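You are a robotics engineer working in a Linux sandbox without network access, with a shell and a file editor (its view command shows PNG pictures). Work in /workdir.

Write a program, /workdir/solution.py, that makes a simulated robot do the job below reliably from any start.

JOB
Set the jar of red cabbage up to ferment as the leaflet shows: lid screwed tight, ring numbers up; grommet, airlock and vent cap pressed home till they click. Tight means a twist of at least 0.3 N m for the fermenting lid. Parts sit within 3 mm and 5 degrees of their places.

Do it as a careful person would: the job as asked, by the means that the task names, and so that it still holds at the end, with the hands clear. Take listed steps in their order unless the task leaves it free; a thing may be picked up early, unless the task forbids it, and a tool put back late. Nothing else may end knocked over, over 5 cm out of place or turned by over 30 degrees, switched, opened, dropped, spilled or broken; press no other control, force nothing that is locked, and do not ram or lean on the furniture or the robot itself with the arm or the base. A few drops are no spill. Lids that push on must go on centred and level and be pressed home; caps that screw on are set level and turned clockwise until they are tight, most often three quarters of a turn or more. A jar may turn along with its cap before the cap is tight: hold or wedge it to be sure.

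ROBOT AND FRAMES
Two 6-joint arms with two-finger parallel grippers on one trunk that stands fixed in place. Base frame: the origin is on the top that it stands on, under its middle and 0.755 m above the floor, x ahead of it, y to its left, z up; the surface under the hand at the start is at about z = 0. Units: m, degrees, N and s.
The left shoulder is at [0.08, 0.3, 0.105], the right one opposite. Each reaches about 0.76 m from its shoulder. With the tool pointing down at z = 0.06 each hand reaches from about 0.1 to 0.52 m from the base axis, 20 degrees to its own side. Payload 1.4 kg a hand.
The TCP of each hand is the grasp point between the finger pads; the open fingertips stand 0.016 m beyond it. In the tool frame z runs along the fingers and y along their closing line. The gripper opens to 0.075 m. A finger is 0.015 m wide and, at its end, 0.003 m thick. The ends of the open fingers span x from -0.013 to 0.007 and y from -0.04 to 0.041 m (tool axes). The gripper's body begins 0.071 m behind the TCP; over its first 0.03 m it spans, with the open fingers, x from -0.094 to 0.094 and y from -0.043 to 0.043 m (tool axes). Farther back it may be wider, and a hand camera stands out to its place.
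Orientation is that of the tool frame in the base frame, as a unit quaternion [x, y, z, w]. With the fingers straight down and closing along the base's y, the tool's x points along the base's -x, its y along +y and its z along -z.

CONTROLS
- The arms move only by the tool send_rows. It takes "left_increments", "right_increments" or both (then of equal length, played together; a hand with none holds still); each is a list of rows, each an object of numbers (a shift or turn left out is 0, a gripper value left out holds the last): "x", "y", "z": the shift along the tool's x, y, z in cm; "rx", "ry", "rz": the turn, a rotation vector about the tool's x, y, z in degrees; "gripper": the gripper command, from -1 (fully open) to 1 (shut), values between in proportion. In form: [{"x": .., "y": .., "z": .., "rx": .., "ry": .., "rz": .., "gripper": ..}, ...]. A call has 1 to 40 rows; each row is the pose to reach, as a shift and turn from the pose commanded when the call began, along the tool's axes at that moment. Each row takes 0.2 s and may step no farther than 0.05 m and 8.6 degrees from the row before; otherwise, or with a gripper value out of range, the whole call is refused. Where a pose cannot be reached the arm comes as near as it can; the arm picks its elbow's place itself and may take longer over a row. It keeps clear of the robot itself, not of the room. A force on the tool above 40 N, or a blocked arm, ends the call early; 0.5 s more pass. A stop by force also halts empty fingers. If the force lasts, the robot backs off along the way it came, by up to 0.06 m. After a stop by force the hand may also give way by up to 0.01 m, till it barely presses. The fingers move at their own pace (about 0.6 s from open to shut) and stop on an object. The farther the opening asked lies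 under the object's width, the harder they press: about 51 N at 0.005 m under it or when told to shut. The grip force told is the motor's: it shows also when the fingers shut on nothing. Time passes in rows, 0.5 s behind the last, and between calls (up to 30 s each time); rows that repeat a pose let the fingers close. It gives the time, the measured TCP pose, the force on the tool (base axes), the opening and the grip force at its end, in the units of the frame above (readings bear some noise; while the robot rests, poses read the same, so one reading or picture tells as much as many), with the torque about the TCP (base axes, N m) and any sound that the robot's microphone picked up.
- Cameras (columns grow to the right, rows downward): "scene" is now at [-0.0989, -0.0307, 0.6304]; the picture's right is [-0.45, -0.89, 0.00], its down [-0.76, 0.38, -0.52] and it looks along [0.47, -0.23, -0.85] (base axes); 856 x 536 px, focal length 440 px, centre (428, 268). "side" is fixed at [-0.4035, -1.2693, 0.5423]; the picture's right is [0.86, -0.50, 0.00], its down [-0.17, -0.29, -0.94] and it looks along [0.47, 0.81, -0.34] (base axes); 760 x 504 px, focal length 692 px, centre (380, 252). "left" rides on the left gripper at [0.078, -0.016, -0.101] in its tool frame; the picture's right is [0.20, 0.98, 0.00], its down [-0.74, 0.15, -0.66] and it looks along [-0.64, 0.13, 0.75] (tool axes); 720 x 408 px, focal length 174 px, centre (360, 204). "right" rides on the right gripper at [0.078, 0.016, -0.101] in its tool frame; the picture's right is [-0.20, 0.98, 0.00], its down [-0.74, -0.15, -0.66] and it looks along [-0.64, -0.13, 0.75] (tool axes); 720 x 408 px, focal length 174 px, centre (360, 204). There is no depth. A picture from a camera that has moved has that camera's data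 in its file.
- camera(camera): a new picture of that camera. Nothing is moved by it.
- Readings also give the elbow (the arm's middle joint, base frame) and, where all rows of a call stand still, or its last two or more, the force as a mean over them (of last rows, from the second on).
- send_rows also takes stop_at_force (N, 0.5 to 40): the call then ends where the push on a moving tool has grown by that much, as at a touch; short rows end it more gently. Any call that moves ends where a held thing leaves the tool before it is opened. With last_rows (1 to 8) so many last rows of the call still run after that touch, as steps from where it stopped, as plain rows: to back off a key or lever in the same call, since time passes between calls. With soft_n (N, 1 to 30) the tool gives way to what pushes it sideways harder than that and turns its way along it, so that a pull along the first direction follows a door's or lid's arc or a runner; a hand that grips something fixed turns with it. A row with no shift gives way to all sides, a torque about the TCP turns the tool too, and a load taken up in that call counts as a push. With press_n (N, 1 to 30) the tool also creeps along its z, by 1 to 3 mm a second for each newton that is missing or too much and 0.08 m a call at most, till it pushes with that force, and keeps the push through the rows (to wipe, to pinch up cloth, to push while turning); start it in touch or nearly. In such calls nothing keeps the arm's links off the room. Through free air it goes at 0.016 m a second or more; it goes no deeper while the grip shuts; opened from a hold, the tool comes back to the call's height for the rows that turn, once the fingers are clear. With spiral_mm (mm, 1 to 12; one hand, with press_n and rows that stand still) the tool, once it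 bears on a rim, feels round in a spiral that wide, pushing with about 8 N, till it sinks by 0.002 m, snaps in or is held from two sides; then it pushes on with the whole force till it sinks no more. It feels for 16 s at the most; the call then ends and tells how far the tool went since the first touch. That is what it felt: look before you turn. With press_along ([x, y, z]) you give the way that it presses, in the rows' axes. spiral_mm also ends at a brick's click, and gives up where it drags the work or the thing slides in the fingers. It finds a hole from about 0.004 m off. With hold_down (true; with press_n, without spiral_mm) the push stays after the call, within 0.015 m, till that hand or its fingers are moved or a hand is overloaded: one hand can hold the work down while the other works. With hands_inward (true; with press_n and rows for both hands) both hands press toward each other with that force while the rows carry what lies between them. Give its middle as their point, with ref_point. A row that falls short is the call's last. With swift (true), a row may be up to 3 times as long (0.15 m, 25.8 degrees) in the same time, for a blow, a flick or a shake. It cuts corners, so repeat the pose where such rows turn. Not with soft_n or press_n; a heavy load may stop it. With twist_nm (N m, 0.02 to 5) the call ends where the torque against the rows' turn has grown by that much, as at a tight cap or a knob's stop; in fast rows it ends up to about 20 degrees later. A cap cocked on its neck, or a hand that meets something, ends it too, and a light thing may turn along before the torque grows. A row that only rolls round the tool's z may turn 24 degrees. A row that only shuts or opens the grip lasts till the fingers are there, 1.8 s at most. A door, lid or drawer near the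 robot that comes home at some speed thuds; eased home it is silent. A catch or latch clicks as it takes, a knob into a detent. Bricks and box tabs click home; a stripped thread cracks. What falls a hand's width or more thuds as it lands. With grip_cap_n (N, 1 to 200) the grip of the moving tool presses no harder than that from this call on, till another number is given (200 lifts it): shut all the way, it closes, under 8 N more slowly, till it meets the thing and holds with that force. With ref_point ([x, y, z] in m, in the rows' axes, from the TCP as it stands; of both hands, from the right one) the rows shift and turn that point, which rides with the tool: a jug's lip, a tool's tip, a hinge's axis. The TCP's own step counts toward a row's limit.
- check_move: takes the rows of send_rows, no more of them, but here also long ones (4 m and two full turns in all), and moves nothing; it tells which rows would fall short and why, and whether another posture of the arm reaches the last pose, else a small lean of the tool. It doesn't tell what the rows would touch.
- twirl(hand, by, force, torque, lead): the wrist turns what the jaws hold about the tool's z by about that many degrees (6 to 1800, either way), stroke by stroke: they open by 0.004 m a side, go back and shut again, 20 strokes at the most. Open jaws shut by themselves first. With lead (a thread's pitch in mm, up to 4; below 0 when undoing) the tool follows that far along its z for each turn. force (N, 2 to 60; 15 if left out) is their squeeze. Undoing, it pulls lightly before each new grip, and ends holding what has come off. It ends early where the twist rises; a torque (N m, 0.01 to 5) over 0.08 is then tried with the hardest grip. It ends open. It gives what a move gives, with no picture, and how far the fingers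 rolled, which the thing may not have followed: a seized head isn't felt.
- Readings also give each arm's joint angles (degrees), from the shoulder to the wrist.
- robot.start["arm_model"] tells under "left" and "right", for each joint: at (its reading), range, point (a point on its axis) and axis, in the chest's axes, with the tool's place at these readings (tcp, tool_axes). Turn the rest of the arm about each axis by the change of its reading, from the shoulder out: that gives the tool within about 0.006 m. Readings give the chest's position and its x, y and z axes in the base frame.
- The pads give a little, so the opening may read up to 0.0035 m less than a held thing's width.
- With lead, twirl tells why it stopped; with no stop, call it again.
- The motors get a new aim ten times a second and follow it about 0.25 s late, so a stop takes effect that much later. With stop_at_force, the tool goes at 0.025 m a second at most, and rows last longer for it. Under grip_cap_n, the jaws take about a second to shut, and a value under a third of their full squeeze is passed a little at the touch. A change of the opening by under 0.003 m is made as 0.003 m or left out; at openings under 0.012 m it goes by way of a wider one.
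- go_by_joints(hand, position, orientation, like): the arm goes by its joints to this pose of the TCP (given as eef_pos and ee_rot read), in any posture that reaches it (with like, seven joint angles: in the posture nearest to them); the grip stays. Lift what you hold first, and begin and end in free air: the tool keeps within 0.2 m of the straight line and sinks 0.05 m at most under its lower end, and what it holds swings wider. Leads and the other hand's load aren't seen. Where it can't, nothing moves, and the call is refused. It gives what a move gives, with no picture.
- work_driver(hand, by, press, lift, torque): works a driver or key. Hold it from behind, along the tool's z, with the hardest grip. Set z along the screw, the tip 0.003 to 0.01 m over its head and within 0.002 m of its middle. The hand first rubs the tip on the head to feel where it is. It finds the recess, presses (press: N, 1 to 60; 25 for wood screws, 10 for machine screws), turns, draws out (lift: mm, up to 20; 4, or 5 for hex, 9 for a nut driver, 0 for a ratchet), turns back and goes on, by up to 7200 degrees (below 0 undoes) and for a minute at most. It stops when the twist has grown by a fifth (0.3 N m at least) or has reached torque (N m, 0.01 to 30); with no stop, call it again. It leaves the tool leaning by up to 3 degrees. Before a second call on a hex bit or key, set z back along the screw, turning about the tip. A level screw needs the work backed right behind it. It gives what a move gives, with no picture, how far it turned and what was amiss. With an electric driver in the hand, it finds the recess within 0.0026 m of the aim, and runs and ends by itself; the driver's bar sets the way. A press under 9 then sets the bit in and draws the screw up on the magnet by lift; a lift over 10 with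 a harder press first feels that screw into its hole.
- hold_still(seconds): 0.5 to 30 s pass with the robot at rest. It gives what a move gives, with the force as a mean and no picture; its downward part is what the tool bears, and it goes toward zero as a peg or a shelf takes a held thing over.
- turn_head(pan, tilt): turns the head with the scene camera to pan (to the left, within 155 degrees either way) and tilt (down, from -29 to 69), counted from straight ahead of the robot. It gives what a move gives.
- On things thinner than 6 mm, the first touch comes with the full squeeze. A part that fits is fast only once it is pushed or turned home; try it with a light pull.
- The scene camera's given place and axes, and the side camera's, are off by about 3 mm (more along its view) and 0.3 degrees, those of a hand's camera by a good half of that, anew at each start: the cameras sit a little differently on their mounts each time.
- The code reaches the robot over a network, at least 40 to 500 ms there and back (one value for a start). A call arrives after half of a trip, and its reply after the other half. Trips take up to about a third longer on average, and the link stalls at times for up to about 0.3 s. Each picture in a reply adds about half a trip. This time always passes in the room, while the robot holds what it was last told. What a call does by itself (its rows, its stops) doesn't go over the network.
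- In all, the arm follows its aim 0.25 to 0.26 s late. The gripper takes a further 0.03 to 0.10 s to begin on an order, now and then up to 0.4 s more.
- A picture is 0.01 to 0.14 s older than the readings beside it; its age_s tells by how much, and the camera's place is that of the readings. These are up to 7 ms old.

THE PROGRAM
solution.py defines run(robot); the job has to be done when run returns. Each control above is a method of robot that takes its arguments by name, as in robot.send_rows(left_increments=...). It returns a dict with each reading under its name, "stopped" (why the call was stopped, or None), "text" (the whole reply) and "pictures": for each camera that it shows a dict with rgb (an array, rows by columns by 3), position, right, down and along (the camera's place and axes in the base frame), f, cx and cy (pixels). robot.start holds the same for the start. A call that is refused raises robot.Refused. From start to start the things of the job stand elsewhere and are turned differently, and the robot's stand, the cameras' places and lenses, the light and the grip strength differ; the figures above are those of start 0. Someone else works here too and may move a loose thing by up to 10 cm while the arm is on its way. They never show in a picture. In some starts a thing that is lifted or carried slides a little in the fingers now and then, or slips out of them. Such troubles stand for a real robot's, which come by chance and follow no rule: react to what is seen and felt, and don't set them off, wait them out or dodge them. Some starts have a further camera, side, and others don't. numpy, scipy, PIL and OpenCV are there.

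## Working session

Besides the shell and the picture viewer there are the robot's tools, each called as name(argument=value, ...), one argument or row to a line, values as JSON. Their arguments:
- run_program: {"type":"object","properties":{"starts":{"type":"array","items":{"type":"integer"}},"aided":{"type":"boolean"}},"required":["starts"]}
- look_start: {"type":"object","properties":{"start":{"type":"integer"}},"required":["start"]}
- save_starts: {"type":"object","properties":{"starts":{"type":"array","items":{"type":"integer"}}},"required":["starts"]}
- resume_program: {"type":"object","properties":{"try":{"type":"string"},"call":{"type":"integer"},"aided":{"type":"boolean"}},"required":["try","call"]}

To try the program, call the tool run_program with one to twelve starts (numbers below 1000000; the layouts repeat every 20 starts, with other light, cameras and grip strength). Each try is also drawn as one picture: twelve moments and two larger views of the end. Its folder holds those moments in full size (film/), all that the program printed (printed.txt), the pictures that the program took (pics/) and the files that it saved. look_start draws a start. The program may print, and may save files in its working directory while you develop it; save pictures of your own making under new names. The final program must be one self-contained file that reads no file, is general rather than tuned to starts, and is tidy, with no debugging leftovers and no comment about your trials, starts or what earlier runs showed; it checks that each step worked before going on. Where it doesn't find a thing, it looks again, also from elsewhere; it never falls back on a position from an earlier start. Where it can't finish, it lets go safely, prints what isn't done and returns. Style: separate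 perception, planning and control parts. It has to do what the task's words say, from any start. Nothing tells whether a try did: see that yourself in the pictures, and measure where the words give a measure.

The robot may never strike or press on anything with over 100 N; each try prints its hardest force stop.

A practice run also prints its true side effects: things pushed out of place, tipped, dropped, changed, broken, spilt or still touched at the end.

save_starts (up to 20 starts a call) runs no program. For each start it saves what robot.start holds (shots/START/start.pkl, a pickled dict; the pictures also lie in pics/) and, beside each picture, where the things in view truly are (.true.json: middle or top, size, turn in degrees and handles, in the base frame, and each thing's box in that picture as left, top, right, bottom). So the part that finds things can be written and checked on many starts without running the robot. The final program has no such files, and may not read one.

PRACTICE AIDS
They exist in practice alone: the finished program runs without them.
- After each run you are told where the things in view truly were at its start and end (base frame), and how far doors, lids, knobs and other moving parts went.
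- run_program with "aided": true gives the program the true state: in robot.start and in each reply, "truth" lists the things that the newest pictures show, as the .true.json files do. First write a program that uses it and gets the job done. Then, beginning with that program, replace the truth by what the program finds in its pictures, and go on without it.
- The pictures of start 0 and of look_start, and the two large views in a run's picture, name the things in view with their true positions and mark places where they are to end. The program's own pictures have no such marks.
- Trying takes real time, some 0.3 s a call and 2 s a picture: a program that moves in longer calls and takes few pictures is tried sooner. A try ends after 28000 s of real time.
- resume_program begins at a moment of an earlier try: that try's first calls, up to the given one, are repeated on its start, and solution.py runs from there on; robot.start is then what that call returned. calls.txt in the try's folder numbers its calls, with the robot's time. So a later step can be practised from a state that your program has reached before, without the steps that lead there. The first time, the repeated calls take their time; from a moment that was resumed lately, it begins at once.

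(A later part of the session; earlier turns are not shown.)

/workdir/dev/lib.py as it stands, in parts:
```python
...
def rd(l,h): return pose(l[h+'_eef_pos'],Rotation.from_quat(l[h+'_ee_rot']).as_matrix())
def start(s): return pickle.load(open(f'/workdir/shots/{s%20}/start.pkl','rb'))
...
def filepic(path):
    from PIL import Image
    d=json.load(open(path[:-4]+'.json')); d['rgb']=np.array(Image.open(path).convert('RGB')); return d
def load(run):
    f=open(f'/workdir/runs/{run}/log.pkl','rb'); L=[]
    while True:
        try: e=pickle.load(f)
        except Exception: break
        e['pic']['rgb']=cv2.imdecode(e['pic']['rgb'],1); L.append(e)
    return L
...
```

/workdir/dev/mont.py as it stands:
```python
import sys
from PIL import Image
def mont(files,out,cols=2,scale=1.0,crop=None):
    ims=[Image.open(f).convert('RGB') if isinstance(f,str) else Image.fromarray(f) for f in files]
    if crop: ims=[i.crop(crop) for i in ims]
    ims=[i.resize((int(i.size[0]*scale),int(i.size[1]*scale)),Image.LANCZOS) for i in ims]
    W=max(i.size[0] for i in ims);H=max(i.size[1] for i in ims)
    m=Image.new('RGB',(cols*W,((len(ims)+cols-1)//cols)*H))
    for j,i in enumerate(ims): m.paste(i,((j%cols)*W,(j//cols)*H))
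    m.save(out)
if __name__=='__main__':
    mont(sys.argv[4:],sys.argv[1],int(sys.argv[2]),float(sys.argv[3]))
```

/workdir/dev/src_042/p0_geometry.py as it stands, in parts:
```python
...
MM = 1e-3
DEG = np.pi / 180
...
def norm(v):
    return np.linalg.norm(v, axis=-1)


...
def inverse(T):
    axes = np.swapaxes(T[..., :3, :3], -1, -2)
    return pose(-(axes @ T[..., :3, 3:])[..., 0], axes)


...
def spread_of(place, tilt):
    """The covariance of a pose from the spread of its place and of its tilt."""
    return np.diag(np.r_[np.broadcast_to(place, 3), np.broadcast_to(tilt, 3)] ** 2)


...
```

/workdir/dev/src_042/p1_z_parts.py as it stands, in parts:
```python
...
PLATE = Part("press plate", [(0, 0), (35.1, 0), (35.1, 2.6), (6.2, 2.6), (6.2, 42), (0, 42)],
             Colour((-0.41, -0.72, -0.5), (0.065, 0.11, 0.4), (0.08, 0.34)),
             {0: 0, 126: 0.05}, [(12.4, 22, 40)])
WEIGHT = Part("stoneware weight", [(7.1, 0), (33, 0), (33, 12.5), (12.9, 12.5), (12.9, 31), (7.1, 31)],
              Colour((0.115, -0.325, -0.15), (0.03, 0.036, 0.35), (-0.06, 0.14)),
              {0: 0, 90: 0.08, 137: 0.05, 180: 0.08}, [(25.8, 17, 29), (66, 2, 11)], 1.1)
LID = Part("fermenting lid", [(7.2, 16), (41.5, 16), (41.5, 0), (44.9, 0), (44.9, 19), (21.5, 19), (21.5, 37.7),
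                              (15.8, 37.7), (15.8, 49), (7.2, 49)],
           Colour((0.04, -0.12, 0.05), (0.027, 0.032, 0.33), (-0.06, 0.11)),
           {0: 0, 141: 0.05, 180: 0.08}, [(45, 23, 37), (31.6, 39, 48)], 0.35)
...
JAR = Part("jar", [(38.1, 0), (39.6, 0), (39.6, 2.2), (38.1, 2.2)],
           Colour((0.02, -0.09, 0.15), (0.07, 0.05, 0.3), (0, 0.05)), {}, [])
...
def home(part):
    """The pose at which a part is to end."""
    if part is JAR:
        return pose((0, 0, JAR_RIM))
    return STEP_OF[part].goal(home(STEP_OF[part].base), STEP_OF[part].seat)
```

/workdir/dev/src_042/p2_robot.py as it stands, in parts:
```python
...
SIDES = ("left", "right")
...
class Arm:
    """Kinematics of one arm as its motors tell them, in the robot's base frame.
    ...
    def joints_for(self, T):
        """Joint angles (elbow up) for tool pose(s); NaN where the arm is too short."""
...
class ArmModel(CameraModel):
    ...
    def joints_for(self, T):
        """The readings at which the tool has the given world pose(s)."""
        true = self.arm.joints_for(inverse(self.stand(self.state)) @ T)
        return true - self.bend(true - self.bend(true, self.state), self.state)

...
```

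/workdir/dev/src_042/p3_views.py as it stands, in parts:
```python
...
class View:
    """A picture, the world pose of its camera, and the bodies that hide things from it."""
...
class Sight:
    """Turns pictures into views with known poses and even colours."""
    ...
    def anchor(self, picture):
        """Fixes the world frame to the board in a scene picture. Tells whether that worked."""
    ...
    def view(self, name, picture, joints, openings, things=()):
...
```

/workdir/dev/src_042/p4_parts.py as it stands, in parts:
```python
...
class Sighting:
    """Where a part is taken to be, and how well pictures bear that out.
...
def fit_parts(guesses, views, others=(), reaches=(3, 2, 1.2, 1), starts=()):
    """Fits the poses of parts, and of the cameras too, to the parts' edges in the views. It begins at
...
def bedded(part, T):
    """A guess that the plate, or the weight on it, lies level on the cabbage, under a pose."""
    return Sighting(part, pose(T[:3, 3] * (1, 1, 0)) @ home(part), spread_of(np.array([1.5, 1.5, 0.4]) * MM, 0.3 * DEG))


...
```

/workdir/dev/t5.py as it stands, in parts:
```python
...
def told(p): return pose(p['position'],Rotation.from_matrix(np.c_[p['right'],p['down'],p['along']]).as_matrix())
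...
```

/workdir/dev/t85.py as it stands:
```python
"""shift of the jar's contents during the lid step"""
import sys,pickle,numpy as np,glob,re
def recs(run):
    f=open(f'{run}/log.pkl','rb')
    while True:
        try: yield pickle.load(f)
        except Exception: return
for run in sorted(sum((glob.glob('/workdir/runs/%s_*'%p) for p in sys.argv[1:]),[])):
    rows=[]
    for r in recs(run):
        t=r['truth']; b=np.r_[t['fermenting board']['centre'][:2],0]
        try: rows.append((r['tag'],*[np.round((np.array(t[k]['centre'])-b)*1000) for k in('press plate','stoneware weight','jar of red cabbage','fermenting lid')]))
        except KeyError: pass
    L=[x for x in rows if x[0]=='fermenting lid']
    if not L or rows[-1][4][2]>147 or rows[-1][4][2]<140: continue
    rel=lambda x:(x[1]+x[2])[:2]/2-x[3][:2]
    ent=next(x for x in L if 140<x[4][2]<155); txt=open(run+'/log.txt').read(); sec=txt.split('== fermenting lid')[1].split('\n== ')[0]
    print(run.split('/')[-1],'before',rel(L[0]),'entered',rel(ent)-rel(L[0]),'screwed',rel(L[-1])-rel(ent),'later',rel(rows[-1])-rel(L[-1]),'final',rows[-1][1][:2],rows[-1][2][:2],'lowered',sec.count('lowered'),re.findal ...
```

```bash
cd /workdir && sed -n 418,447p solution.py && cat src/p6_control.py
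```

```text
    def engaged(self, base_pose, part_pose):
        """Whether the part has gone into its base, or over it."""
        offset = self.offset(base_pose, part_pose)
        depth = self.entry - offset[Z]
        return (3 * MM < depth < self.entry - self.seat + 8 * MM and norm(offset[:2]) < self.play + 4 * MM + 0.2 * depth
                and angle_between(base_pose[:3, Z], part_pose[:3, Z]) < 20 * DEG)


STEEP, MIDDLING, SLOPING = (15, 8, 22, 0, 30), (18, 12, 25, 6, 32), (30, 24, 36, 18, 44)
SIDEWAYS = (75, 65, 85, 55, 95, 110, -75, -65, -85, -55, -95, -110)
LEAFLET = (
    #    part    base     finish   width tips          crown leans             squeeze entry seat  bore   play
    Step(PLATE,   JAR,     "loose", 12.4, [24],         0,  STEEP,               30, 2.2, -42.5, -35.1, 2.4),
    Step(WEIGHT,  PLATE,   "loose", 25.8, [16],         17, STEEP,               50, 42,  3.2,   7.1,   0.9),
    Step(LID,     JAR,     "screw", 45.0, [22],         20, STEEP,               50, 2.2, -13.6, 41.5,  1.2),
    Step(RING,    LID,     "set",   51.8, [2],          39, MIDDLING,            25, 49,  37.7,  16.5,  0.8),
    Step(GROMMET, LID,     "click", 23.2, [10.5],       13, MIDDLING + SIDEWAYS, 5,  49,  41,    -6.2,  1.0),
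    Step(AIRLOCK, GROMMET, "click", 30.0, [42, 54, 32], 26, SIDEWAYS,            50, 17,  2.2,   -3.9,  2.0),
    Step(FLOAT,   AIRLOCK, "drop",  19.8, [16],         0,  SLOPING + SIDEWAYS,  15, 77,  33.5,  -9.9,  3.1),
    Step(CAP,     AIRLOCK, "click", 38.2, [2],          13, SLOPING,             25, 77,  69,    16.5,  1.2),
)
STEP_OF = {step.part: step for step in LEAFLET}


def home(part):
    """The pose at which a part is to end."""
    if part is JAR:
        return pose((0, 0, JAR_RIM))
    return STEP_OF[part].goal(home(STEP_OF[part].base), STEP_OF[part].seat)



# ======================================================================================
# Control
# ======================================================================================

FRICTION = np.array([0.25, 0.45, 0.55, 0.37, 0.42, 0.25]) * DEG
SCATTER = np.array([0.13, 0.16, 0.25, 0.16, 0.11, 0.13]) * DEG
ROWS_PER_CALL = 40


class Trouble(Exception):
    """A step did not go as planned."""


class Interrupted(Trouble):
    """The robot ended a move early."""


class Hand:
    """Moves one arm. Its joints are soft and stick, so each is aimed ahead of where it is to go by
    a lead that is learnt on the way, and forces are made by aiming the joints farther still."""

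    def __init__(self, rig, side, arm):
        self.rig, self.side, self.arm = rig, side, arm
        self.aim, self.lost = self.q, True
        self.bias, self.way, self.load = np.zeros((3, 6))
        self.part = self.hold = self.width = self.taken_at = None

    def reading(self, name):
        return self.rig.readings[f"{self.side}_{name}"]

    @property
    def q(self):
        return self.arm.joints_for(pose(self.reading("eef_pos"), Rotation.from_quat(self.reading("ee_rot")).as_matrix()))

    @property
    def opening(self):
        return self.reading("grip_width")

    @property
    def model(self):
        return self.rig.sight.models[self.side]

    @property
    def tool(self):
        return self.model.tool(self.q)

    @property
    def body(self):
        return Body(self.model, self.opening, self.part and Solid(self.part.shape, self.hold))

    @property
    def carried(self):
        return Solid(self.part.shape, self.tool @ self.hold)

    def twist(self, point):
        """The torque about the vertical through a point, anticlockwise, that acts on the hand."""
        return (self.reading("moment") + np.cross(self.tool[:3, 3] - point, self.reading("wrist_force")))[2]

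    def jump(self, q):
        """Goes to a posture by the robot's own planner, which makes the aim exactly known."""
        T = self.arm.forward(q)
        self.rig.call("go_by_joints", hand=self.side, position=T[:3, 3].tolist(),
                      orientation=Rotation.from_matrix(T[:3, :3]).as_quat().tolist())
        self.way = np.sign(q - self.aim) * (np.abs(q - self.aim) > 3 * FRICTION)
        self.aim, self.lost = q, False

    def send(self, aims, gripper=None, **options):
        """Plays joint aims as rows."""
        aims = subdivided(self.arm, np.r_[[self.aim], np.clip(aims, self.arm.low + 0.2 * DEG, self.arm.high - 0.2 * DEG)])
        for first in range(0, len(aims), ROWS_PER_CALL):
            part = aims[first:first + ROWS_PER_CALL]
            steps = inverse(self.arm.forward(self.aim)) @ self.arm.forward(part)
            values = np.c_[steps[:, :3, 3] * 100, spin_vector(steps[:, :3, :3]) / DEG]
            rows = [dict(zip(("x", "y", "z", "rx", "ry", "rz"), row)) for row in values.tolist()]
            if gripper is not None:
                rows = [dict(row, gripper=gripper) for row in rows]
            reply = self.rig.call("send_rows", **{f"{self.side}_increments": rows}, **options)
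            self.aim = part[-1]
            why = reply["stopped"] or next((key for key in reply if "approached as far" in key), None)
            if why:
                self.aim, self.way, self.load, self.lost = self.q + self.bias, np.zeros(6), np.zeros(6), True
                raise Interrupted(why)

    def follow(self, path, loads=0.0, since=None, rest=1):
        """Passes through the postures of a path, one a row, with extra joint torques if given."""
        loads = np.broadcast_to(loads, path.shape)
        bearing = self.model.torques(path, np.zeros(3), UP * (self.part.weight if self.part else 0))
        aims = []
        for step, q, load in zip(np.diff(path, axis=0, prepend=[self.q if since is None else since]), path, loads + bearing):
            self.way = np.clip(self.way + step / (0.02 * DEG), -1, 1)
            aims.append(q + self.bias + FRICTION * self.way + load / STIFFNESS)
        self.load = loads[-1]
        self.send(np.array(aims + aims[-1:] * rest))

    def travel(self, nodes, stride=30 * MM):
        """Goes through free air from posture to posture and learns the joints' leads from where they end."""
        self.follow(np.concatenate([paced(self.arm, a, b, stride) for a, b in zip(nodes, nodes[1:])]))
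        self.bias += 0.35 * np.clip(nodes[-1] - self.q, -DEG, DEG) * (np.abs(self.way) > 0.99)

    def joints_for(self, T):
        q = self.model.joints_for(T)
        if np.min(self.arm.margin(q)) < 0.5 * DEG:
            raise Trouble("a pose is out of the arm's reach")
        return q

    def glide(self, T, stride=10 * MM):
        """Takes the tool to a pose along a straight line."""
        self.follow(self.joints_for(straight(self.tool, T, stride)))

    def settle(self, q, measure, tolerance, tries=6):
        """Corrects the posture till its error, as the rows of the measure weigh it, is within the
        tolerance. Every move scatters, so only the joints that help most are moved."""
        for _ in range(tries):
            now = self.q
            error = measure @ (q - now)
            if norm(error) < tolerance:
                return True
            options = []
            for chosen in np.transpose(grid(*[(False, True)] * 6))[1:]:
                step = np.zeros(6)
                rates, damping = measure[:, chosen], (0.012 ** 2) * np.eye(chosen.sum())
                step[chosen] = np.linalg.solve(rates.T @ rates + damping, rates.T @ error)
                cost = error @ (error - measure @ step) + ((measure * SCATTER * chosen) ** 2).sum()
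                options.append((cost if self.arm.margin(now + step) > DEG else np.inf, step))
            step = min(options, key=lambda option: option[0])[1]
            self.shift(step)
            miss = np.clip(now + step - self.q, -DEG, DEG) * (step != 0)
            self.bias += 0.65 * miss - 0.4 * np.clip(miss, -1.5 * SCATTER, 1.5 * SCATTER)
        return norm(measure @ (q - self.q)) < tolerance

    def shift(self, step, rows=1):
        """Turns some joints a little and leaves the others at ease where they stick."""
        self.way = np.sign(step)
        self.follow(self.q + np.linspace(0, step, rows + int(np.abs(step).sum() / (3 * DEG)) + 1)[1:], rest=0)

    def reach(self, T, weights, tolerance):
        """Settles the tool at a pose; the weights are for its errors along its own axes."""
        q = self.joints_for(T)
        rates = self.arm.jacobian(self.model.chain(q), T[:3, 3])
        return self.settle(q, np.r_[(T[:3, :3] * weights).T @ rates[:3], 0.02 * rates[3:]], tolerance, 4)

    def press(self, q, point, force):
        """Pushes from a posture with a force at a point of the tool frame; the force changes gradually."""
        load = self.model.torques(q, point, force)
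        change = difference(*self.arm.forward(np.array([q + load / STIFFNESS, self.aim])))
        rows = int(max(norm(change[:3]) / (12 * MM), norm(change[3:]) / (3 * DEG))) + 2
        shares = np.arange(1, rows + 1)[:, None] / rows
        before = self.aim - self.bias - FRICTION * self.way - self.load / STIFFNESS
        self.way = np.zeros(6)
        self.follow(before + shares * (q - before), self.load + shares * (load - self.load), before)

    def ease(self):
        """Takes all force off, where the arm stands."""
        q = self.q + self.bias
        self.way, self.load = np.zeros((2, 6))
        self.send(paced(self.arm, self.aim, q, 20 * MM))

    def grip(self, opening, force=200):
        """Moves the fingers to an opening; they stop on what is between them with at most that force."""
        command = float(np.clip(1 - 2 * opening / FULL_OPENING, -1, 1))
        self.send(np.array([self.aim] * 3), command, grip_cap_n=force)

    def spread(self, opening):
        """Sets empty fingers to an opening, unless they have it."""
        if abs(self.opening - opening) > 1.5 * MM:
            self.grip(opening)


class Rig:
    """The robot: its latest readings, its two hands, its cameras, and how many fits it has heard
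    click home and not pop out again."""

    def __init__(self, robot):
        self.robot, self.readings, self.clicks = robot, robot.start, 0
        chest = np.round(robot.start["chest position"], 3)
        arms = {side: Arm(robot.start["arm_model"][side], chest) for side in SIDES}
        self.sight = Sight(arms, robot.start["pictures"])
        self.hands = {side: Hand(self, side, arms[side]) for side in SIDES}

    def other(self, hand):
        return next(other for other in self.hands.values() if other is not hand)

    def call(self, control, **arguments):
        try:
            reply = getattr(self.robot, control)(**arguments)
        except self.robot.Refused as refusal:
            raise Trouble(f"{control} was refused: {refusal}")
        if "clock" in reply:
            self.readings = reply
        heard = str(reply.get("heard"))
        self.clicks += heard.count("snap") + heard.count("click") - heard.count("pop")
        return reply

    def picture(self, camera):
        return self.call("camera", camera=camera)["pictures"][camera]

    def look(self, camera, things=(), picture=None):
        return self.sight.view(camera, picture or self.picture(camera),
                               {side: hand.q for side, hand in self.hands.items()},
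                               {side: hand.opening for side, hand in self.hands.items()}, things)
```

```bash
cd /workdir && export OMP_NUM_THREADS=1 OPENBLAS_NUM_THREADS=1 && python3 dev/t85.py 039 040 042 | cut -c1-175
```

```text
039_start140 before [-0.5 -0.5] entered [-1.  -0.5] screwed [-0.5  0. ] later [-0.5  0. ] final [-3. -1.] [-2. -1.] lowered 1 None [-1.96  0.24 -6.4 ] [1.3, 1.0, 1.5]
039_start141 before [-0.5  0. ] entered [-1. -1.] screwed [-1.  0.] later [1. 0.] final [-1. -1.] [-2. -1.] lowered 1 None [ 0.56 -0.25 -8.31] [2.2, 2.2, 1.9]
039_start142 before [ 0.  -0.5] entered [-0.5  1. ] screwed [ 0.5 -1. ] later [0. 0.] final [0. 0.] [ 0. -1.] lowered 1 None [-1.64  0.35 -7.62] [2.5, -3.0, 0.9]
039_start143 before [0.  0.5] entered [0. 0.] screwed [1. 1.] later [-1. -1.] final [0. 0.] [0. 1.] lowered 1 None [-0.2   0.24 -7.66] [3.2, 1.8, 2.4]
039_start144 before [-0.5  0. ] entered [0. 0.] screwed [0.5 0. ] later [0. 0.] final [0. 0.] [0. 0.] lowered 1 None [ 0.19  0.67 -6.68] [2.6, -2.3, 2.6]
039_start145 before [0. 1.] entered [ 1.  -0.5] screwed [-1.   0.5] later [0.5 0. ] final [0. 1.] [1. 1.] lowered 1 None [-0.66 -0.37 -4.82] [2.6, 0.9, 1.8]
039_start146 before [0. 0.] entered [-1.  1.] screwed [0. 0.] later [0. 0.] final [-1.  1.] [-1.  1.] lowered 1 None [-0.5  -1.18 -7.43] [2.0, -3.2, 3.3]
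039_start147 before [-0.5  0.5] entered [0. 0.] screwed [-0.5  0.5] later [0. 0.] final [-1.  1.] [-1.  1.] lowered 1 None [-0.57 -1.04 -6.41] [1.5, 2.7, 1.7]
039_start148 before [-0.5 -0.5] entered [0.5 1. ] screwed [-1.  1.] later [ 0.  -0.5] final [-1.  1.] [-1.  1.] lowered 1 None [-1.57 -0.02 -6.34] [1.0, -0.2, 1.7]
039_start149 before [0.  0.5] entered [0.  0.5] screwed [ 1.  -0.5] later [0.  0.5] final [1. 1.] [1. 1.] lowered 1 None [-0.8   1.08 -3.66] [1.6, -0.2, 0.7]
039_start150 before [0.5 0. ] entered [0. 0.] screwed [1. 0.] later [0. 0.] final [1. 0.] [2. 0.] lowered 1 None [-0.74  0.23 -7.13] [0.6, -1.9, 0.7]
039_start151 before [0.  0.5] entered [0. 0.] screwed [-1.  0.] later [0. 0.] final [-1.  1.] [-1.  0.] lowered 1 None [-0.79 -1.44 -5.79] [1.0, 1.9, 2.7]
040_start152 before [0. 0.] entered [ 0.  -0.5] screwed [0. 0.] later [1. 0.] final [ 1. -1.] [1. 0.] lowered 1 None [-0.08  0.1  -6.73] [1.1, 0.0, -0.1]
040_start153 before [-0.5  0.5] entered [0. 0.] screwed [0. 0.] later [ 1. -1.] final [ 1. -1.] [0. 0.] lowered 1 None [-0.1  -0.16 -6.74] [2.8, 1.9, 2.4]
040_start154 before [ 0.  -0.5] entered [0. 1.] screwed [ 1. -1.] later [0. 1.] final [1. 0.] [1. 1.] lowered 1 None [-0.7  -0.62 -4.16] [1.6, -1.5, 2.1]
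040_start155 before [0.5 1. ] entered [-0.5  0.5] screwed [1. 0.] later [-1.  -0.5] final [0. 2.] [0. 2.] lowered 1 None [-1.35  0.79 -7.02] [1.6, -5.2, 3.5]
040_start156 before [0.  0.5] entered [-0.5  0. ] screwed [0.5 0. ] later [0. 0.] final [0. 1.] [0. 0.] lowered 1 None [-1.98  0.28 -6.27] [3.0, -2.6, 2.5]
040_start157 before [0.  0.5] entered [0.5 0. ] screwed [0. 0.] later [-0.5  1. ] final [-1.  1.] [-1.  2.] lowered 1 None [-0.73  1.51 -8.86] [1.1, 0.6, -2.7]
040_start158 before [-0.5 -0.5] entered [0. 0.] screwed [0.  1.5] later [0.5 0.5] final [0. 2.] [0. 1.] lowered 1 None [-0.39  0.69 -6.65] [1.8, -1.6, 2.1]
040_start159 before [0.  0.5] entered [0.  0.5] screwed [0. 0.] later [-1.  0.] final [-1.  1.] [-1.  1.] lowered 1 None [-1.43  0.13 -5.66] [2.7, -4.4, 4.2]
040_start166 before [0. 0.] entered [0. 0.] screwed [0. 0.] later [0.  0.5] final [0. 1.] [0. 0.] lowered 1 None [-0.91 -0.27 -7.67] [1.8, -0.7, -0.2]
040_start167 before [-1.  0.] entered [0.5 0.5] screwed [0. 0.] later [0. 0.] final [0. 1.] [-1.  0.] lowered 1 None [-0.27 -0.92 -7.4 ] [2.3, 1.5, 3.1]
040_start172 before [-1.  0.] entered [0. 1.] screwed [ 0.5 -0.5] later [0. 0.] final [-1.  1.] [0. 0.] lowered 1 None [-1.04  0.05 -8.25] [0.8, 0.7, 0.5]
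040_start176 before [ 1.  -0.5] entered [-1.  0.] screwed [0. 1.] later [0. 0.] final [0. 1.] [0. 0.] lowered 1 None [-1.49 -0.46 -6.96] [0.2, -1.3, 0.3]
042_start163 before [1.  0.5] entered [-0.5  0. ] screwed [ 0.  -0.5] later [0. 0.] final [1. 0.] [0. 0.] lowered 1 None [ 0.53  0.33 -6.4 ] [2.8, 1.2, 0.8]
042_start164 before [0.  0.5] entered [0. 0.] screwed [0. 0.] later [0. 0.] final [0. 1.] [0. 0.] lowered 1 None [ 0.25  1.71 -6.05] [0.7, -2.8, 2.2]
042_start178 before [0. 0.] entered [0. 0.] screwed [1. 0.] later [0. 0.] final [1. 0.] [1. 0.] lowered 1 None [-1.6   0.2  -5.33] [1.8, -3.6, 2.0]
042_start183 before [-1.5  0.5] entered [0.  0.5] screwed [0.  0.5] later [0. 0.] final [-2.  1.] [-1.  0.] lowered 1 None [ 0.02 -0.82 -6.81] [1.5, 3.0, 1.0]
042_start184 before [ 0.  -0.5] entered [-0.5  0. ] screwed [0.  0.5] later [-1.  -0.5] final [-1.  1.] [-2.  0.] lowered 1 None [-1.15  1.57 -7.34] [2.0, -2.7, 1.5]
042_start187 before [ 0.5 -1.5] entered [0.5 0. ] screwed [-0.5  0. ] later [0. 0.] final [ 1. -2.] [ 0. -1.] lowered 1 None [-0.61 -0.55 -3.33] [0.9, -0.1, 0.8]
042_start198 before [0.5 0. ] entered [-1.  0.] screwed [1.  0.5] later [ 0.  -0.5] final [1. 0.] [0. 0.] lowered 1 None [-1.27  0.15 -7.69] [2.2, -2.4, 1.5]
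042_start207 before [-0.5  0. ] entered [ 0.5 -1.5] screwed [-1.  1.] later [0. 0.] final [-1.  0.] [-1. -1.] lowered 1 None [-0.54 -1.49 -5.23] [1.7, 1.0, 1.4]
```

```bash
cd /workdir && python3 - <<'EOF'
import sys,glob,json,cv2,numpy as np
def crop(f,c,r,size):
    j=json.load(open(f[:-4]+'.json')); R=np.array([j['right'],j['down'],j['along']]); eye=np.array(j['position'])
    z=c-eye; d=np.linalg.norm(z); z/=d; x=np.cross(z,[0,0,1]); x/=np.linalg.norm(x); y=np.cross(z,x)
    K=np.array([[j['f'],0,j['cx']],[0,j['f'],j['cy']],[0,0,1]]); k=np.array([[size/2/r*d,0,size/2],[0,size/2/r*d,size/2],[0,0,1]])
    H=K@R@np.c_[x,y,z]@np.linalg.inv(k)
    return cv2.warpPerspective(cv2.imread(f),H,(size,size),flags=cv2.INTER_CUBIC|cv2.WARP_INVERSE_MAP)
ims=[]
for n in '150_left 151_right 156_left 157_right 172_left 173_right 177_left 178_right 184_left 185_right 189_left 190_right 266_left 267_right 283_right'.split():
    im=crop(f'runs/044_start324/pics/{n}.png',np.array([.3,.03,.125]),.075,300); cv2.putText(im,n,(4,18),0,.55,(0,255,255),1); ims.append(im)
cv2.imwrite('v/w324.png',np.vstack([np.hstack(ims[i:i+5]) for i in range(0,15,5)]))
EOF
sed -n 143,192p runs/044_start324/calls.txt | awk '{printf "%s:%s%s ",$1,$2,substr($4,1,1)}'
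```

```text
143:275.3s 144:279.8s 145:280.0c 146:280.3c 147:282.8s 148:283.8s 149:284.7s 150:284.9c 151:285.2c 152:286.5s 153:287.4s 154:288.3s 155:290.8s 156:291.0c 157:291.4c 158:293.2s 159:294.6s 160:295.9s 161:296.1c 162:296.4c 163:300.3s 164:301.6s 165:302.9s 166:304.2s 167:305.6s 168:306.9s 169:308.2s 170:309.1s 171:310.5s 172:312.0s 173:318.7s 174:319.8s 175:320.7s 176:322.6s 177:323.9s 178:324.1c 179:324.5c 180:326.2s 181:327.5s 182:328.8s 183:330.2s 184:331.8s 185:333.1s 186:334.4s 187:335.3s 188:336.6s 189:338.1s 190:344.6s 191:346.6s 192:347.9s 
```

View /workdir/v/w324.png

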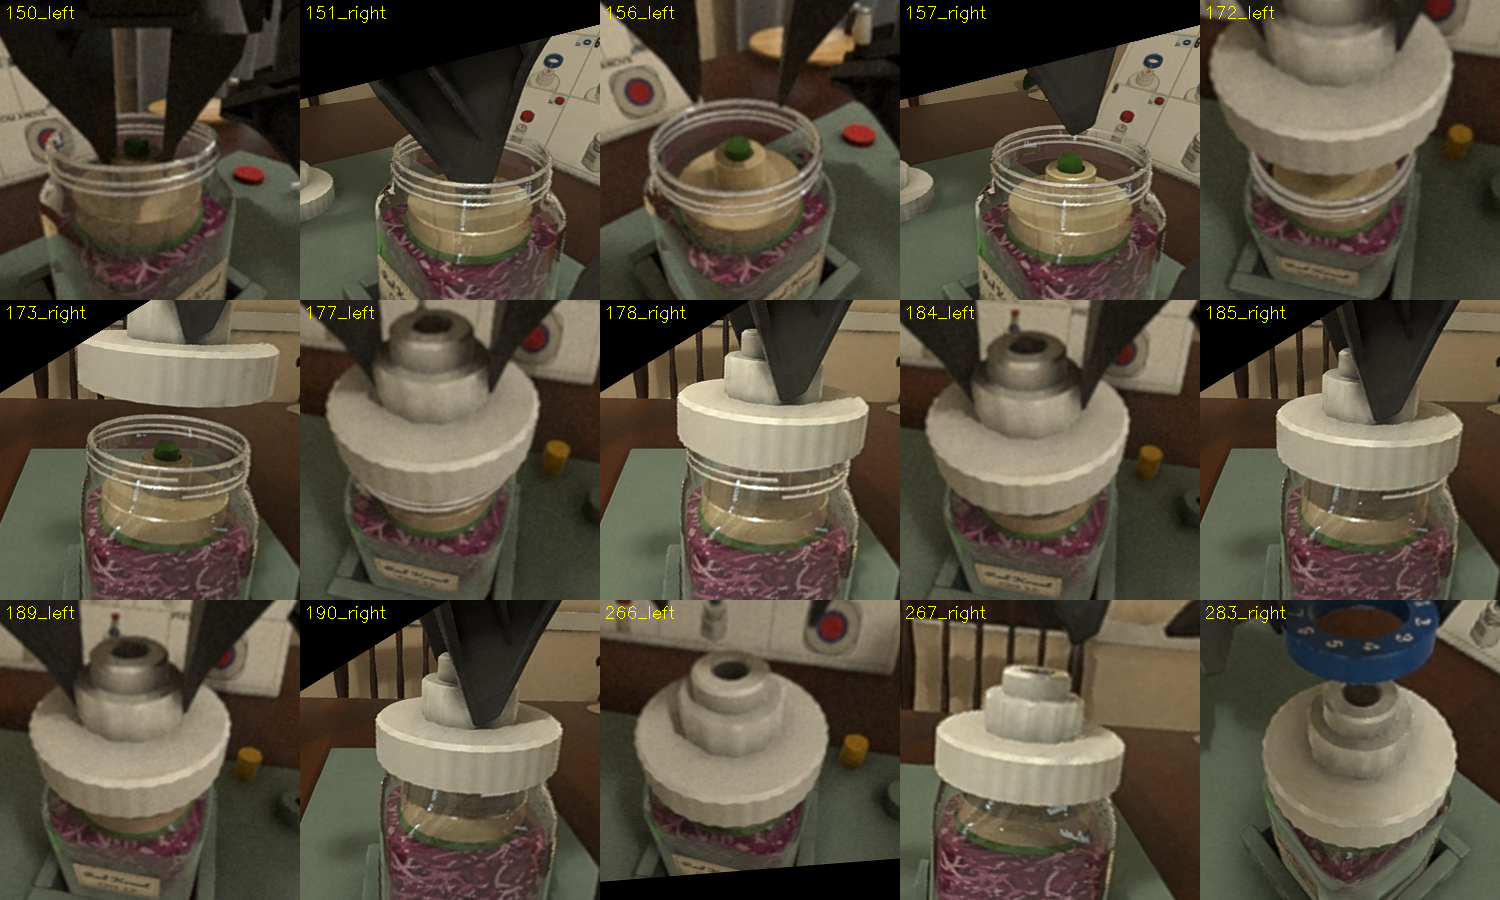

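save_starts(
  starts=[324],
)

```text
shots/324: start.pkl, pics/000_scene.true.json, pics/000_right.true.json, pics/000_left.true.json, pics/000_side.true.json
```

```bash
cd /workdir && cat dev/lib.py; grep -n "class Sight" -A62 src/p3_views.py | sed -n 1,75p; grep -n "^def gauge" -A28 src/p4_parts.py; grep -n "^def bedded" -A10 src/p*.py; grep -n "class Lens" -A16 src/p3_views.py
```

```text
import glob,pickle,json,sys,time,os
exec(''.join(open(f).read() for f in sorted(glob.glob('/workdir/src/p*.py'))))
sys.path.insert(0,'/workdir/dev')
from mont import mont
np.set_printoptions(linewidth=200,precision=3,suppress=True)
def rd(l,h): return pose(l[h+'_eef_pos'],Rotation.from_quat(l[h+'_ee_rot']).as_matrix())
def start(s): return pickle.load(open(f'/workdir/shots/{s%20}/start.pkl','rb'))
def truth0(s): return {t['name']:t for c in('side','left','right','scene') for t in json.load(open(f'/workdir/shots/{s%20}/pics/000_{c}.true.json'))['things']}
def draw(v,curves=(),scale=1,crop=None,blocks=False,gamma=1):
    im=cv2.resize((np.clip(v.image/255,0,1)**gamma*255).astype(np.uint8),None,fx=scale,fy=scale,interpolation=cv2.INTER_CUBIC)
    if blocks:
        for b in v.blocks:
            if v.depth(b.corners).min()>0.005:
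                cv2.polylines(im,[cv2.convexHull(np.clip((v.project(b.corners)+.5)*scale,-1e4,1e4).astype(np.int32))],True,(0,255,255),1)
    for P,col in curves:
        P=np.asarray(P)
        if len(P)==0: continue
        uv=v.project(P[v.depth(P)>0.01]) if P.shape[1]==3 else P
        for p in (uv+0.5)*scale-0.5:
            if np.abs(p).max()<1e4: cv2.circle(im,(int(round(p[0]*16)),int(round(p[1]*16))),10,col,-1,cv2.LINE_AA,4)
    if crop is not None:
        c=(np.array(crop)*scale).astype(int); im=cv2.copyMakeBorder(im,600,600,600,600,cv2.BORDER_CONSTANT)[c[1]+600:c[3]+600,c[0]+600:c[2]+600]
    return im
def filepic(path):
    from PIL import Image
    d=json.load(open(path[:-4]+'.json')); d['rgb']=np.array(Image.open(path).convert('RGB')); return d
def load(run):
    f=open(f'/workdir/runs/{run}/log.pkl','rb'); L=[]
    while True:
        try: e=pickle.load(f)
        except Exception: break
        e['pic']['rgb']=cv2.imdecode(e['pic']['rgb'],1); L.append(e)
    return L
def replay(run,upto=None):
    """views of a logged run, localised anew"""
    st=pickle.load(open(f'/workdir/runs/{run}/start.pkl','rb')); L=load(run)[:upto]
    arms={h:Arm(st['arm_model'][h],np.array([0,0,.105])) for h in SIDES}
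    S=Sight(arms,{c:filepic(f'/workdir/runs/{run}/pics/000_{c}.png') for c in SIDES}); S.anchor(filepic(f'/workdir/runs/{run}/pics/000_scene.png')); V=[]
    for e in L:
        J={h:arms[h].joints_for(rd(e['last'],h)) for h in SIDES}
        v=S.view(e['cam'],e['pic'],J,{h:e['last'][h+'_grip_width'] for h in SIDES}); v.e=e; v.tag=e['tag']; v.run=run; V.append(v)
        v.tools={h:S.models[h].tool(J[h]) for h in SIDES}; del e['pic']
    return S,V
def tw(v,name):
    t=v.e['truth']; return np.array(t[name]['centre'])-np.r_[t['fermenting board']['centre'][:2],0]
RUNS=['014_start25','014_start32','014_start36','014_start29','014_start31','014_start22','009_start0']
219:class Sight:
220-    """Turns pictures into views with known poses and even colours."""
221-
222-    def __init__(self, arms, start_pictures):
223-        self.arms = arms
224-        self.lenses = {side: View(side, start_pictures[side]) for side in SIDES}
225-        self.base, self.models = None, {}
226-        self.gains = {name: [] for name in (*SIDES, "scene")}
227-        self.rng = np.random.default_rng(0)
228-
229-    def anchor(self, picture):
230-        """Fixes the world frame to the board in a scene picture. Tells whether that worked."""
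231-        view = View("scene", picture)
232-        board = find_board(view)
233-        if board is None:
234-            return False
235-        model = HeadModel(inverse(board))
236-        model.cov *= 9
237-        view.T, view.blocks = model.predict(view.told)[0], [HOLDER, CABBAGE, GLASS]
238-        localise(view, model, view.told, self.rng)
239-        if view.fit < 0.5:
240-            return False
241-        board = view.told @ inverse(view.T)
242-        base = inverse(pose(board[:3, 3] * (1, 1, 0)) @ turn(Z, np.arctan2(board[1, 0], board[0, 0])))
243-        self.base = base
244-        self.models = {side: ArmModel(self.arms[side], base, self.lenses[side].told) for side in SIDES}
245-        self.models["scene"] = HeadModel(base)
246-        return True
247-
248-    def view(self, name, picture, joints, openings, things=()):
249-        view, model = View(name, picture), self.models[name]
250-        reading = model.expect(view.told if name == "scene" else joints[name])
251-
252-        def opaque():
253-            arms = [self.models[side].blocks(joints[side], openings[side], side != name) for side in SIDES]
254-            return [HOLDER, CABBAGE, *arms[0], *arms[1]]
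255-
256-        if name != "scene" and openings[name] > FULL_OPENING - 1 * MM:
257-            check_mount(view, model)
258-        view.blocks = [*opaque(), GLASS, *things]
259-        localise(view, model, reading, self.rng)
260-        gain = board_gain(view) if view.fit > 0.5 else None
261-        if gain is not None:
262-            self.gains[name].append(gain)
263-        if self.gains[name]:
264-            view.image = view.image * np.median(self.gains[name], 0)
265-        view.blocks = opaque()
266-        return view
184:def gauge(guess, marks, views, others):
185-    """Fits a part together with landmarks on the jar, which set the frame. The cameras may be off by
186-    more than they think, and the part by more than its guess allows, so the fit is begun thrice."""
187-    def merit(sightings):
188-        weights = [mark.shown + 0.01 for mark in sightings[1:]]
189-        return (sightings[0].quality + np.average([mark.sharp for mark in sightings[1:]], weights=weights)
190-                - 0.002 * sightings[0].surprise)
191-
192-    views = [copy.copy(view) for view in views]
193-    for view in views:
194-        view.cov = view.cov + spread_of(1.5 * MM, 0.15 * DEG)
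195-    shifted = [aligned(view, marks, [guess.solid] + others) for view in views]
196-    start = shifted[0].T @ inverse(views[0].T) @ guess.T if guess.held else guess.T
197-    wide = Sighting(guess.part, guess.T, 9 * guess.cov, guess.held)
198-    rough = roughly(Sighting(guess.part, start, wide.cov), shifted, [mark.solid for mark in marks] + others)
199-    rest = [known.T for known in marks + shifted]
200-    tries = [fit_parts([first] + marks, views, others, reaches, starts) for first, reaches, starts in (
201-        (guess, (4, 3, 2, 1.2, 1), ()), (guess, (3, 2, 1.2, 1), [start] + rest), (wide, (3, 2, 1.2, 1), [rough.T] + rest))]
202-    say("    merits", np.array([merit(sightings) for sightings in tries]))  # DEV
203-    return tries[np.argmax([merit(sightings) - handicap for sightings, handicap in zip(tries, (0, 0, 0.06))])]
204-
205-
206-def sunk_float(views):
207-    """The pose of the float, if it shows pale yellow through the airlock's wall near its place."""
208-    T = home(FLOAT)
209-    steps = np.transpose(grid(*[np.arange(-4, 4.1, 0.4) * MM] * 2, np.arange(-3, 3.1, 0.75) * MM))
210-    falls = []
211-    for view in views:
212-        points, runs, outs, outer = FLOAT.shape.outline(T, view.eye)
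src/p4_parts.py:260:def bedded(part, T):
src/p4_parts.py-261-    """A guess that the plate, or the weight on it, lies level on the cabbage, under a pose."""
src/p4_parts.py-262-    return Sighting(part, pose(T[:3, 3] * (1, 1, 0)) @ home(part), spread_of(np.array([1.5, 1.5, 0.4]) * MM, 0.3 * DEG))
src/p4_parts.py-263-
src/p4_parts.py-264-
src/p4_parts.py-265-def ways_to_rest(part, spot):
src/p4_parts.py-266-    """Poses in which a part can rest near a spot, each with its handicap."""
src/p4_parts.py-267-    beyond = np.abs(spot[:2]) - BOARD_HALF
src/p4_parts.py-268-    shifts = (0, -12 * MM, 12 * MM) if -12 * MM < beyond.max() < part.shape.reach + 12 * MM else (0,)
src/p4_parts.py-269-    outward = np.eye(3)[beyond.argmax()] * np.sign(spot)
src/p4_parts.py-270-    found = []
```

```bash
cd /workdir && export OMP_NUM_THREADS=1 OPENBLAS_NUM_THREADS=1 && cat > dev/t93.py <<'EOF'
"""offline trace of weight and plate against jar/lid from a run's pics only: t93.py RUN first_pic"""
exec(open('/workdir/dev/lib.py').read())
say=note=lambda *a:None
run=sys.argv[1]; first=int(sys.argv[2]); s=int(run.split('start')[1])
f=f'/workdir/shots/{s}/start.pkl'; st=pickle.load(open(f if os.path.exists(f) else f'/workdir/shots/{s%20}/start.pkl','rb'))
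arms={h:Arm(st['arm_model'][h],np.round(st['chest position'],3)) for h in SIDES}
P=lambda n:filepic(f'/workdir/runs/{run}/pics/{n}.png')
S=Sight(arms,{c:P(f'000_{c}') for c in SIDES}); S.anchor(P('000_scene'))
mount={h:inverse(rd(st,h))@View(h,st['pictures'][h]).told for h in SIDES}
names=[os.path.basename(f)[:-4] for f in sorted(glob.glob(f'/workdir/runs/{run}/pics/*.png')) if 'side' not in f]
J={h:arms[h].joints_for(rd(st,h)) for h in SIDES}
def joints(n):
    h=n[4:]; return {} if h=='scene' else {h:arms[h].joints_for(View(h,P(n)).told@inverse(mount[h]))}
V={}
for i,n in enumerate(names):
    J.update(joints(n)); k=int(n[:3])
    pair=i+1<len(names) and int(names[i+1][:3])==k+1
    if pair: J.update(joints(names[i+1]))
    V[k]=S.view(n[4:],P(n),J,{h:.04 if k>26 else .075 for h in SIDES}); V[k].n=k
    if k>=first and k-1 in V:
        vs=[V[k-1],V[k]]; out=[]
        for base in (JAR,LID):
            marks=[Sighting(base,home(base),spread_of(np.array([1,1,.3])*MM,.25*DEG))]
            ss=fit_parts([bedded(WEIGHT,home(WEIGHT)),bedded(PLATE,home(PLATE))]+marks,vs,[],(4,3,2,1.2,1),())
            out.append((ss[2].quality,base.name[-3:],ss))
        _,b,ss=max(out,key=lambda o:o[0])
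        print(names[i-1],n,b,'q%.2f'%ss[2].quality,np.round(ss[2].place/MM,1),'| weight q%.2f sh%.1f'%(ss[0].quality,ss[0].shown),np.round((ss[0].place-ss[2].place)[:2]/MM,1),'| plate q%.2f sh%.1f'%(ss[1].quality,ss[1].shown),np.round((ss[1].place-ss[2].place)[:2]/MM,1),flush=True)
EOF
time python3 dev/t93.py 044_start324 140
```

```text
140_left 141_right jar q0.53 [ -0.2   0.1 136.1] | weight q0.19 sh1.8 [-0.2 -0.8] | plate q0.30 sh1.1 [-0.2  1.9]
143_left 144_right jar q0.52 [  0.3   0.4 135.4] | weight q0.60 sh1.6 [ 0.1 -1. ] | plate q0.28 sh1.0 [-0.6 -0.1]
150_left 151_right jar q0.53 [  0.5   0.3 135.6] | weight q0.62 sh1.5 [-0.6 -0.7] | plate q0.27 sh1.0 [-0.9 -0.1]
156_left 157_right jar q0.58 [  0.3   0.3 135.9] | weight q0.73 sh1.8 [-0.4 -1.1] | plate q0.26 sh1.2 [0.2 1.3]
172_left 173_right jar q0.53 [  0.2  -0.1 136. ] | weight q0.50 sh1.8 [-0.1 -0.3] | plate q0.23 sh1.2 [-0.4  0.6]
177_left 178_right lid q0.35 [  0.1  -0.9 145.6] | weight q0.60 sh0.6 [-0.   1.5] | plate q0.23 sh0.7 [-0.5  2.9]
184_left 185_right lid q0.27 [  0.   -0.1 145.7] | weight q0.62 sh0.6 [0.1 0.5] | plate q0.23 sh0.7 [-0.4  0.5]
189_left 190_right lid q0.33 [  0.4   0.4 145.9] | weight q0.46 sh0.7 [-0.4  0.4] | plate q0.20 sh0.8 [-0.7 -1.1]
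208_left 209_scene lid q0.61 [  0.6   1.3 146.4] | weight q0.53 sh0.4 [-0.9 -2.3] | plate q0.17 sh0.5 [-1.9 -1.7]
224_left 225_scene lid q0.69 [  0.    0.9 146.2] | weight q0.46 sh0.4 [-0.  -1.7] | plate q0.15 sh0.4 [ 0.4 -2.2]
240_left 241_scene lid q0.68 [  0.    0.8 145.9] | weight q0.45 sh0.3 [ 0.6 -1.4] | plate q0.16 sh0.5 [ 0.4 -1.3]
259_left 260_scene lid q0.69 [ -0.6   0.4 145.8] | weight q0.46 sh0.2 [ 1.4 -0.9] | plate q0.12 sh0.4 [ 0.9 -1. ]
266_left 267_right lid q0.77 [  0.    0.3 145.5] | weight q0.31 sh0.6 [0.6 0.1] | plate q0.22 sh0.7 [0.6 0.4]
283_right 284_left lid q0.77 [ -0.4   0.5 145.7] | weight q0.20 sh0.3 [ 1.2 -2.3] | plate q0.12 sh0.5 [2.1 1.3]
286_right 287_left lid q0.63 [ -0.3   0.5 145.6] | weight q0.33 sh0.4 [ 1.  -1.2] | plate q0.12 sh0.6 [ 0.7 -0.3]
293_right 294_left lid q0.67 [ -0.1   0.5 145.4] | weight q0.32 sh0.5 [ 0.7 -1.5] | plate q0.12 sh0.5 [2.  2.2]
298_right 299_left lid q0.69 [ -0.2   0.6 145.4] | weight q0.34 sh0.5 [ 0.7 -1.3] | plate q0.17 sh0.6 [1.5 2.2]
304_right 305_left lid q0.68 [ -0.2   0.7 145.5] | weight q0.33 sh0.5 [ 0.8 -1.3] | plate q0.13 sh0.6 [0.3 0.1]
309_right 310_scene lid q0.75 [ -0.3   0.5 145.8] | weight q0.11 sh0.2 [ 1.  -0.8] | plate q0.23 sh0.4 [-0.  -1.4]
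328_left 329_right lid q0.70 [  0.5   0.9 145.4] | weight q0.42 sh0.4 [ 0.4 -1. ] | plate q0.14 sh0.6 [-1.1  1. ]
331_left 332_right lid q0.61 [  0.    0.6 145.6] | weight q0.38 sh0.5 [ 0.8 -0.4] | plate q0.14 sh0.6 [-0.7  1.7]
334_left 335_right lid q0.58 [ -0.    0.6 145.6] | weight q0.38 sh0.6 [ 0.9 -0.2] | plate q0.16 sh0.7 [0.5 0.4]
339_left 340_right lid q0.59 [ -0.1   0.3 145.4] | weight q0.35 sh0.6 [ 0.9 -0.2] | plate q0.14 sh0.7 [1.1 2. ]
350_left 351_right lid q0.55 [  0.    0.1 145.5] | weight q0.37 sh0.6 [ 0.8 -0.3] | plate q0.18 sh0.7 [0.1 1.6]
366_left 367_right lid q0.55 [  0.2   0.4 145.5] | weight q0.37 sh0.6 [ 0.7 -0.4] | plate q0.15 sh0.7 [-0.9  0.4]
382_right 383_left lid q0.49 [  0.    0.3 145.4] | weight q0.28 sh0.2 [ 1.3 -2.2] | plate q0.06 sh0.2 [-0.6 -0.4]
385_right 386_left lid q0.48 [  0.    0.4 145.4] | weight q0.33 sh0.2 [ 1.3 -2.2] | plate q0.06 sh0.2 [-0.4 -0.7]
392_right 393_left lid q0.50 [  0.    0.5 145.4] | weight q0.30 sh0.2 [ 1.4 -2.2] | plate q0.06 sh0.2 [ 0.6 -0.2]
398_right 399_left lid q0.50 [  0.2   0.5 145.4] | weight q0.31 sh0.2 [ 1.1 -2.3] | plate q0.07 sh0.2 [-0.2 -0.5]
408_right 409_left lid q0.51 [  0.1   0.5 145.5] | weight q0.26 sh0.2 [ 1.4 -2.2] | plate q0.07 sh0.2 [-0.5 -0.4]
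415_right 416_scene lid q0.62 [ -0.1   0.4 145.4] | weight q0.28 sh0.7 [0.9 0.3] | plate q0.36 sh0.9 [-0.2 -1.6]
429_right 430_left lid q0.50 [ -0.2   0.  145.6] | weight q0.00 sh0.0 [ 0.2 -0. ] | plate q0.00 sh0.0 [ 0.2 -0. ]
434_right 435_left lid q0.53 [ -0.2  -0.1 145.6] | weight q0.00 sh0.0 [0.2 0.1] | plate q0.00 sh0.0 [0.2 0.1]
439_right 440_left lid q0.53 [ -0.1   0.  145.6] | weight q0.00 sh0.0 [ 0.1 -0. ] | plate q0.00 sh0.0 [ 0.1 -0. ]
445_right 446_left lid q0.54 [ -0.2   0.  145.6] | weight q0.00 sh0.0 [ 0.2 -0. ] | plate q0.00 sh0.0 [ 0.2 -0. ]
451_right 452_left lid q0.53 [ -0.1   0.  145.6] | weight q0.00 sh0.0 [ 0.1 -0. ] | plate q0.24 sh0.1 [ 0.3 -0.5]
457_right 458_left lid q0.54 [ -0.1   0.1 145.6] | weight q0.00 sh0.0 [ 0.1 -0.1] | plate q0.22 sh0.1 [ 0.  -0.8]
461_right 462_left lid q0.50 [ -0.2   0.  145.6] | weight q0.00 sh0.0 [ 0.2 -0. ] | plate q0.00 sh0.0 [ 0.2 -0. ]
477_right 478_left lid q0.59 [ -0.3   0.5 145.6] | weight q0.00 sh0.0 [ 0.3 -0.5] | plate q0.11 sh0.2 [ 0.5 -1.3]
480_right 481_left lid q0.58 [ -0.1   0.7 145.6] | weight q0.00 sh0.0 [ 0.1 -0.7] | plate q0.13 sh0.2 [ 0.4 -1.3]
487_right 488_left lid q0.62 [ -0.8  -0.3 145.6] | weight q0.00 sh0.0 [0.8 0.3] | plate q0.06 sh0.2 [ 1.3 -0. ]
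492_right 493_left lid q0.62 [ -0.7  -0.4 145.6] | weight q0.00 sh0.0 [0.7 0.4] | plate q0.09 sh0.2 [ 1.  -0.3]
503_left 504_right lid q0.58 [ -0.1  -1.  145.5] | weight q0.17 sh0.1 [0.9 1.7] | plate q0.14 sh0.2 [2.3 2.7]
514_left 515_right lid q0.55 [ -0.3  -1.2 145.6] | weight q0.21 sh0.1 [0.8 2.2] | plate q0.15 sh0.2 [2.7 3. ]
real	0m18.033s
user	0m17.153s
sys	0m0.606s
```

```bash
cd /workdir && export OMP_NUM_THREADS=1 OPENBLAS_NUM_THREADS=1 && cat > dev/t94.py <<'EOF'
"""per step: how often the rounded truth of board, jar, plate, weight changed"""
import sys,pickle,numpy as np,glob,collections
def recs(run):
    f=open(f'{run}/log.pkl','rb')
    while True:
        try: yield pickle.load(f)
        except Exception: return
N=('fermenting board','jar of red cabbage','press plate','stoneware weight')
S=collections.defaultdict(list); big=[]
for run in sorted(sum((glob.glob('/workdir/runs/%s_*'%p) for p in sys.argv[1:]),[])):
    rows=[]
    for r in recs(run):
        t=r['truth']
        if all(k in t for k in N): rows.append((r['tag'],np.round(np.array([t[k]['centre'][:2] for k in N])*1000),[t[k]['at'] for k in N]))
    tags=list(dict.fromkeys(x[0] for x in rows))
    for tag in tags[3:]:
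        i=[k for k,x in enumerate(rows) if x[0]==tag]; a,b=rows[i[0]][1],rows[min(i[-1]+1,len(rows)-1)][1]
        S[tag].append(b-a)
        if np.abs(b-a).max()>=2 or np.abs(b-a)[0].max()>0: big.append((run.split('/')[-1],tag,(b-a).astype(int).tolist()))
for tag,d in S.items():
    d=np.array(d); print('%-18s n=%d'%(tag,len(d)),'mean |change| board jar plate weight:',np.round(np.abs(d).mean((0,2)),2),'rms',np.round(np.sqrt((d**2).mean((0,2))),2))
for b in big: print(b)
EOF
python3 dev/t94.py 039 040 042; sed -n 425,474p runs/044_start324/calls.txt | awk '{printf "%s:%s%s ",$1,$2,substr($4,1,1)}'
```

```text
fermenting lid     n=32 mean |change| board jar plate weight: [0.   0.16 0.47 0.55] rms [0.   0.4  0.75 0.86]
day counter ring   n=32 mean |change| board jar plate weight: [0.   0.   0.02 0.  ] rms [0.   0.   0.12 0.  ]
grommet            n=32 mean |change| board jar plate weight: [0.   0.11 0.08 0.09] rms [0.   0.33 0.28 0.31]
airlock            n=32 mean |change| board jar plate weight: [0.   0.02 0.08 0.06] rms [0.   0.12 0.28 0.25]
airlock float      n=31 mean |change| board jar plate weight: [0. 0. 0. 0.] rms [0. 0. 0. 0.]
vent cap           n=31 mean |change| board jar plate weight: [0.   0.   0.02 0.02] rms [0.   0.   0.13 0.13]
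('039_start140', 'fermenting lid', [[0, 0], [0, 0], [-1, -1], [-2, 0]])
('039_start141', 'fermenting lid', [[0, 0], [0, 0], [-2, -1], [-2, -1]])
('039_start148', 'fermenting lid', [[0, 0], [0, 0], [-1, 2], [0, 2]])
('040_start155', 'fermenting lid', [[0, 0], [-1, 1], [0, 2], [-1, 1]])
('040_start158', 'fermenting lid', [[0, 0], [0, 0], [0, 1], [0, 2]])
('042_start184', 'fermenting lid', [[0, 0], [-1, 1], [-1, 1], [-2, 2]])
425:741.0s 426:741.2c 427:743.2s 428:743.4c 429:744.7s 430:746.8s 431:749.1s 432:754.3s 433:758.8s 434:759.0c 435:759.3c 436:762.6s 437:762.8c 438:763.1c 439:764.7s 440:765.6s 441:766.5s 442:767.5s 443:771.6s 444:771.8c 445:772.1c 446:774.3s 447:775.8s 448:777.4s 449:777.5c 450:777.9c 451:780.0s 452:781.5s 453:783.7s 454:788.1s 455:789.6s 456:794.2s 457:798.9s 458:800.6s 459:800.8c 460:801.1c 461:803.3s 462:804.2s 463:806.7s 464:808.2s 465:809.7s 466:811.5s 467:813.0s 468:814.7s 469:816.6s 470:816.8c 471:817.1c 472:820.0s 473:824.1s 474:828.0s 
```

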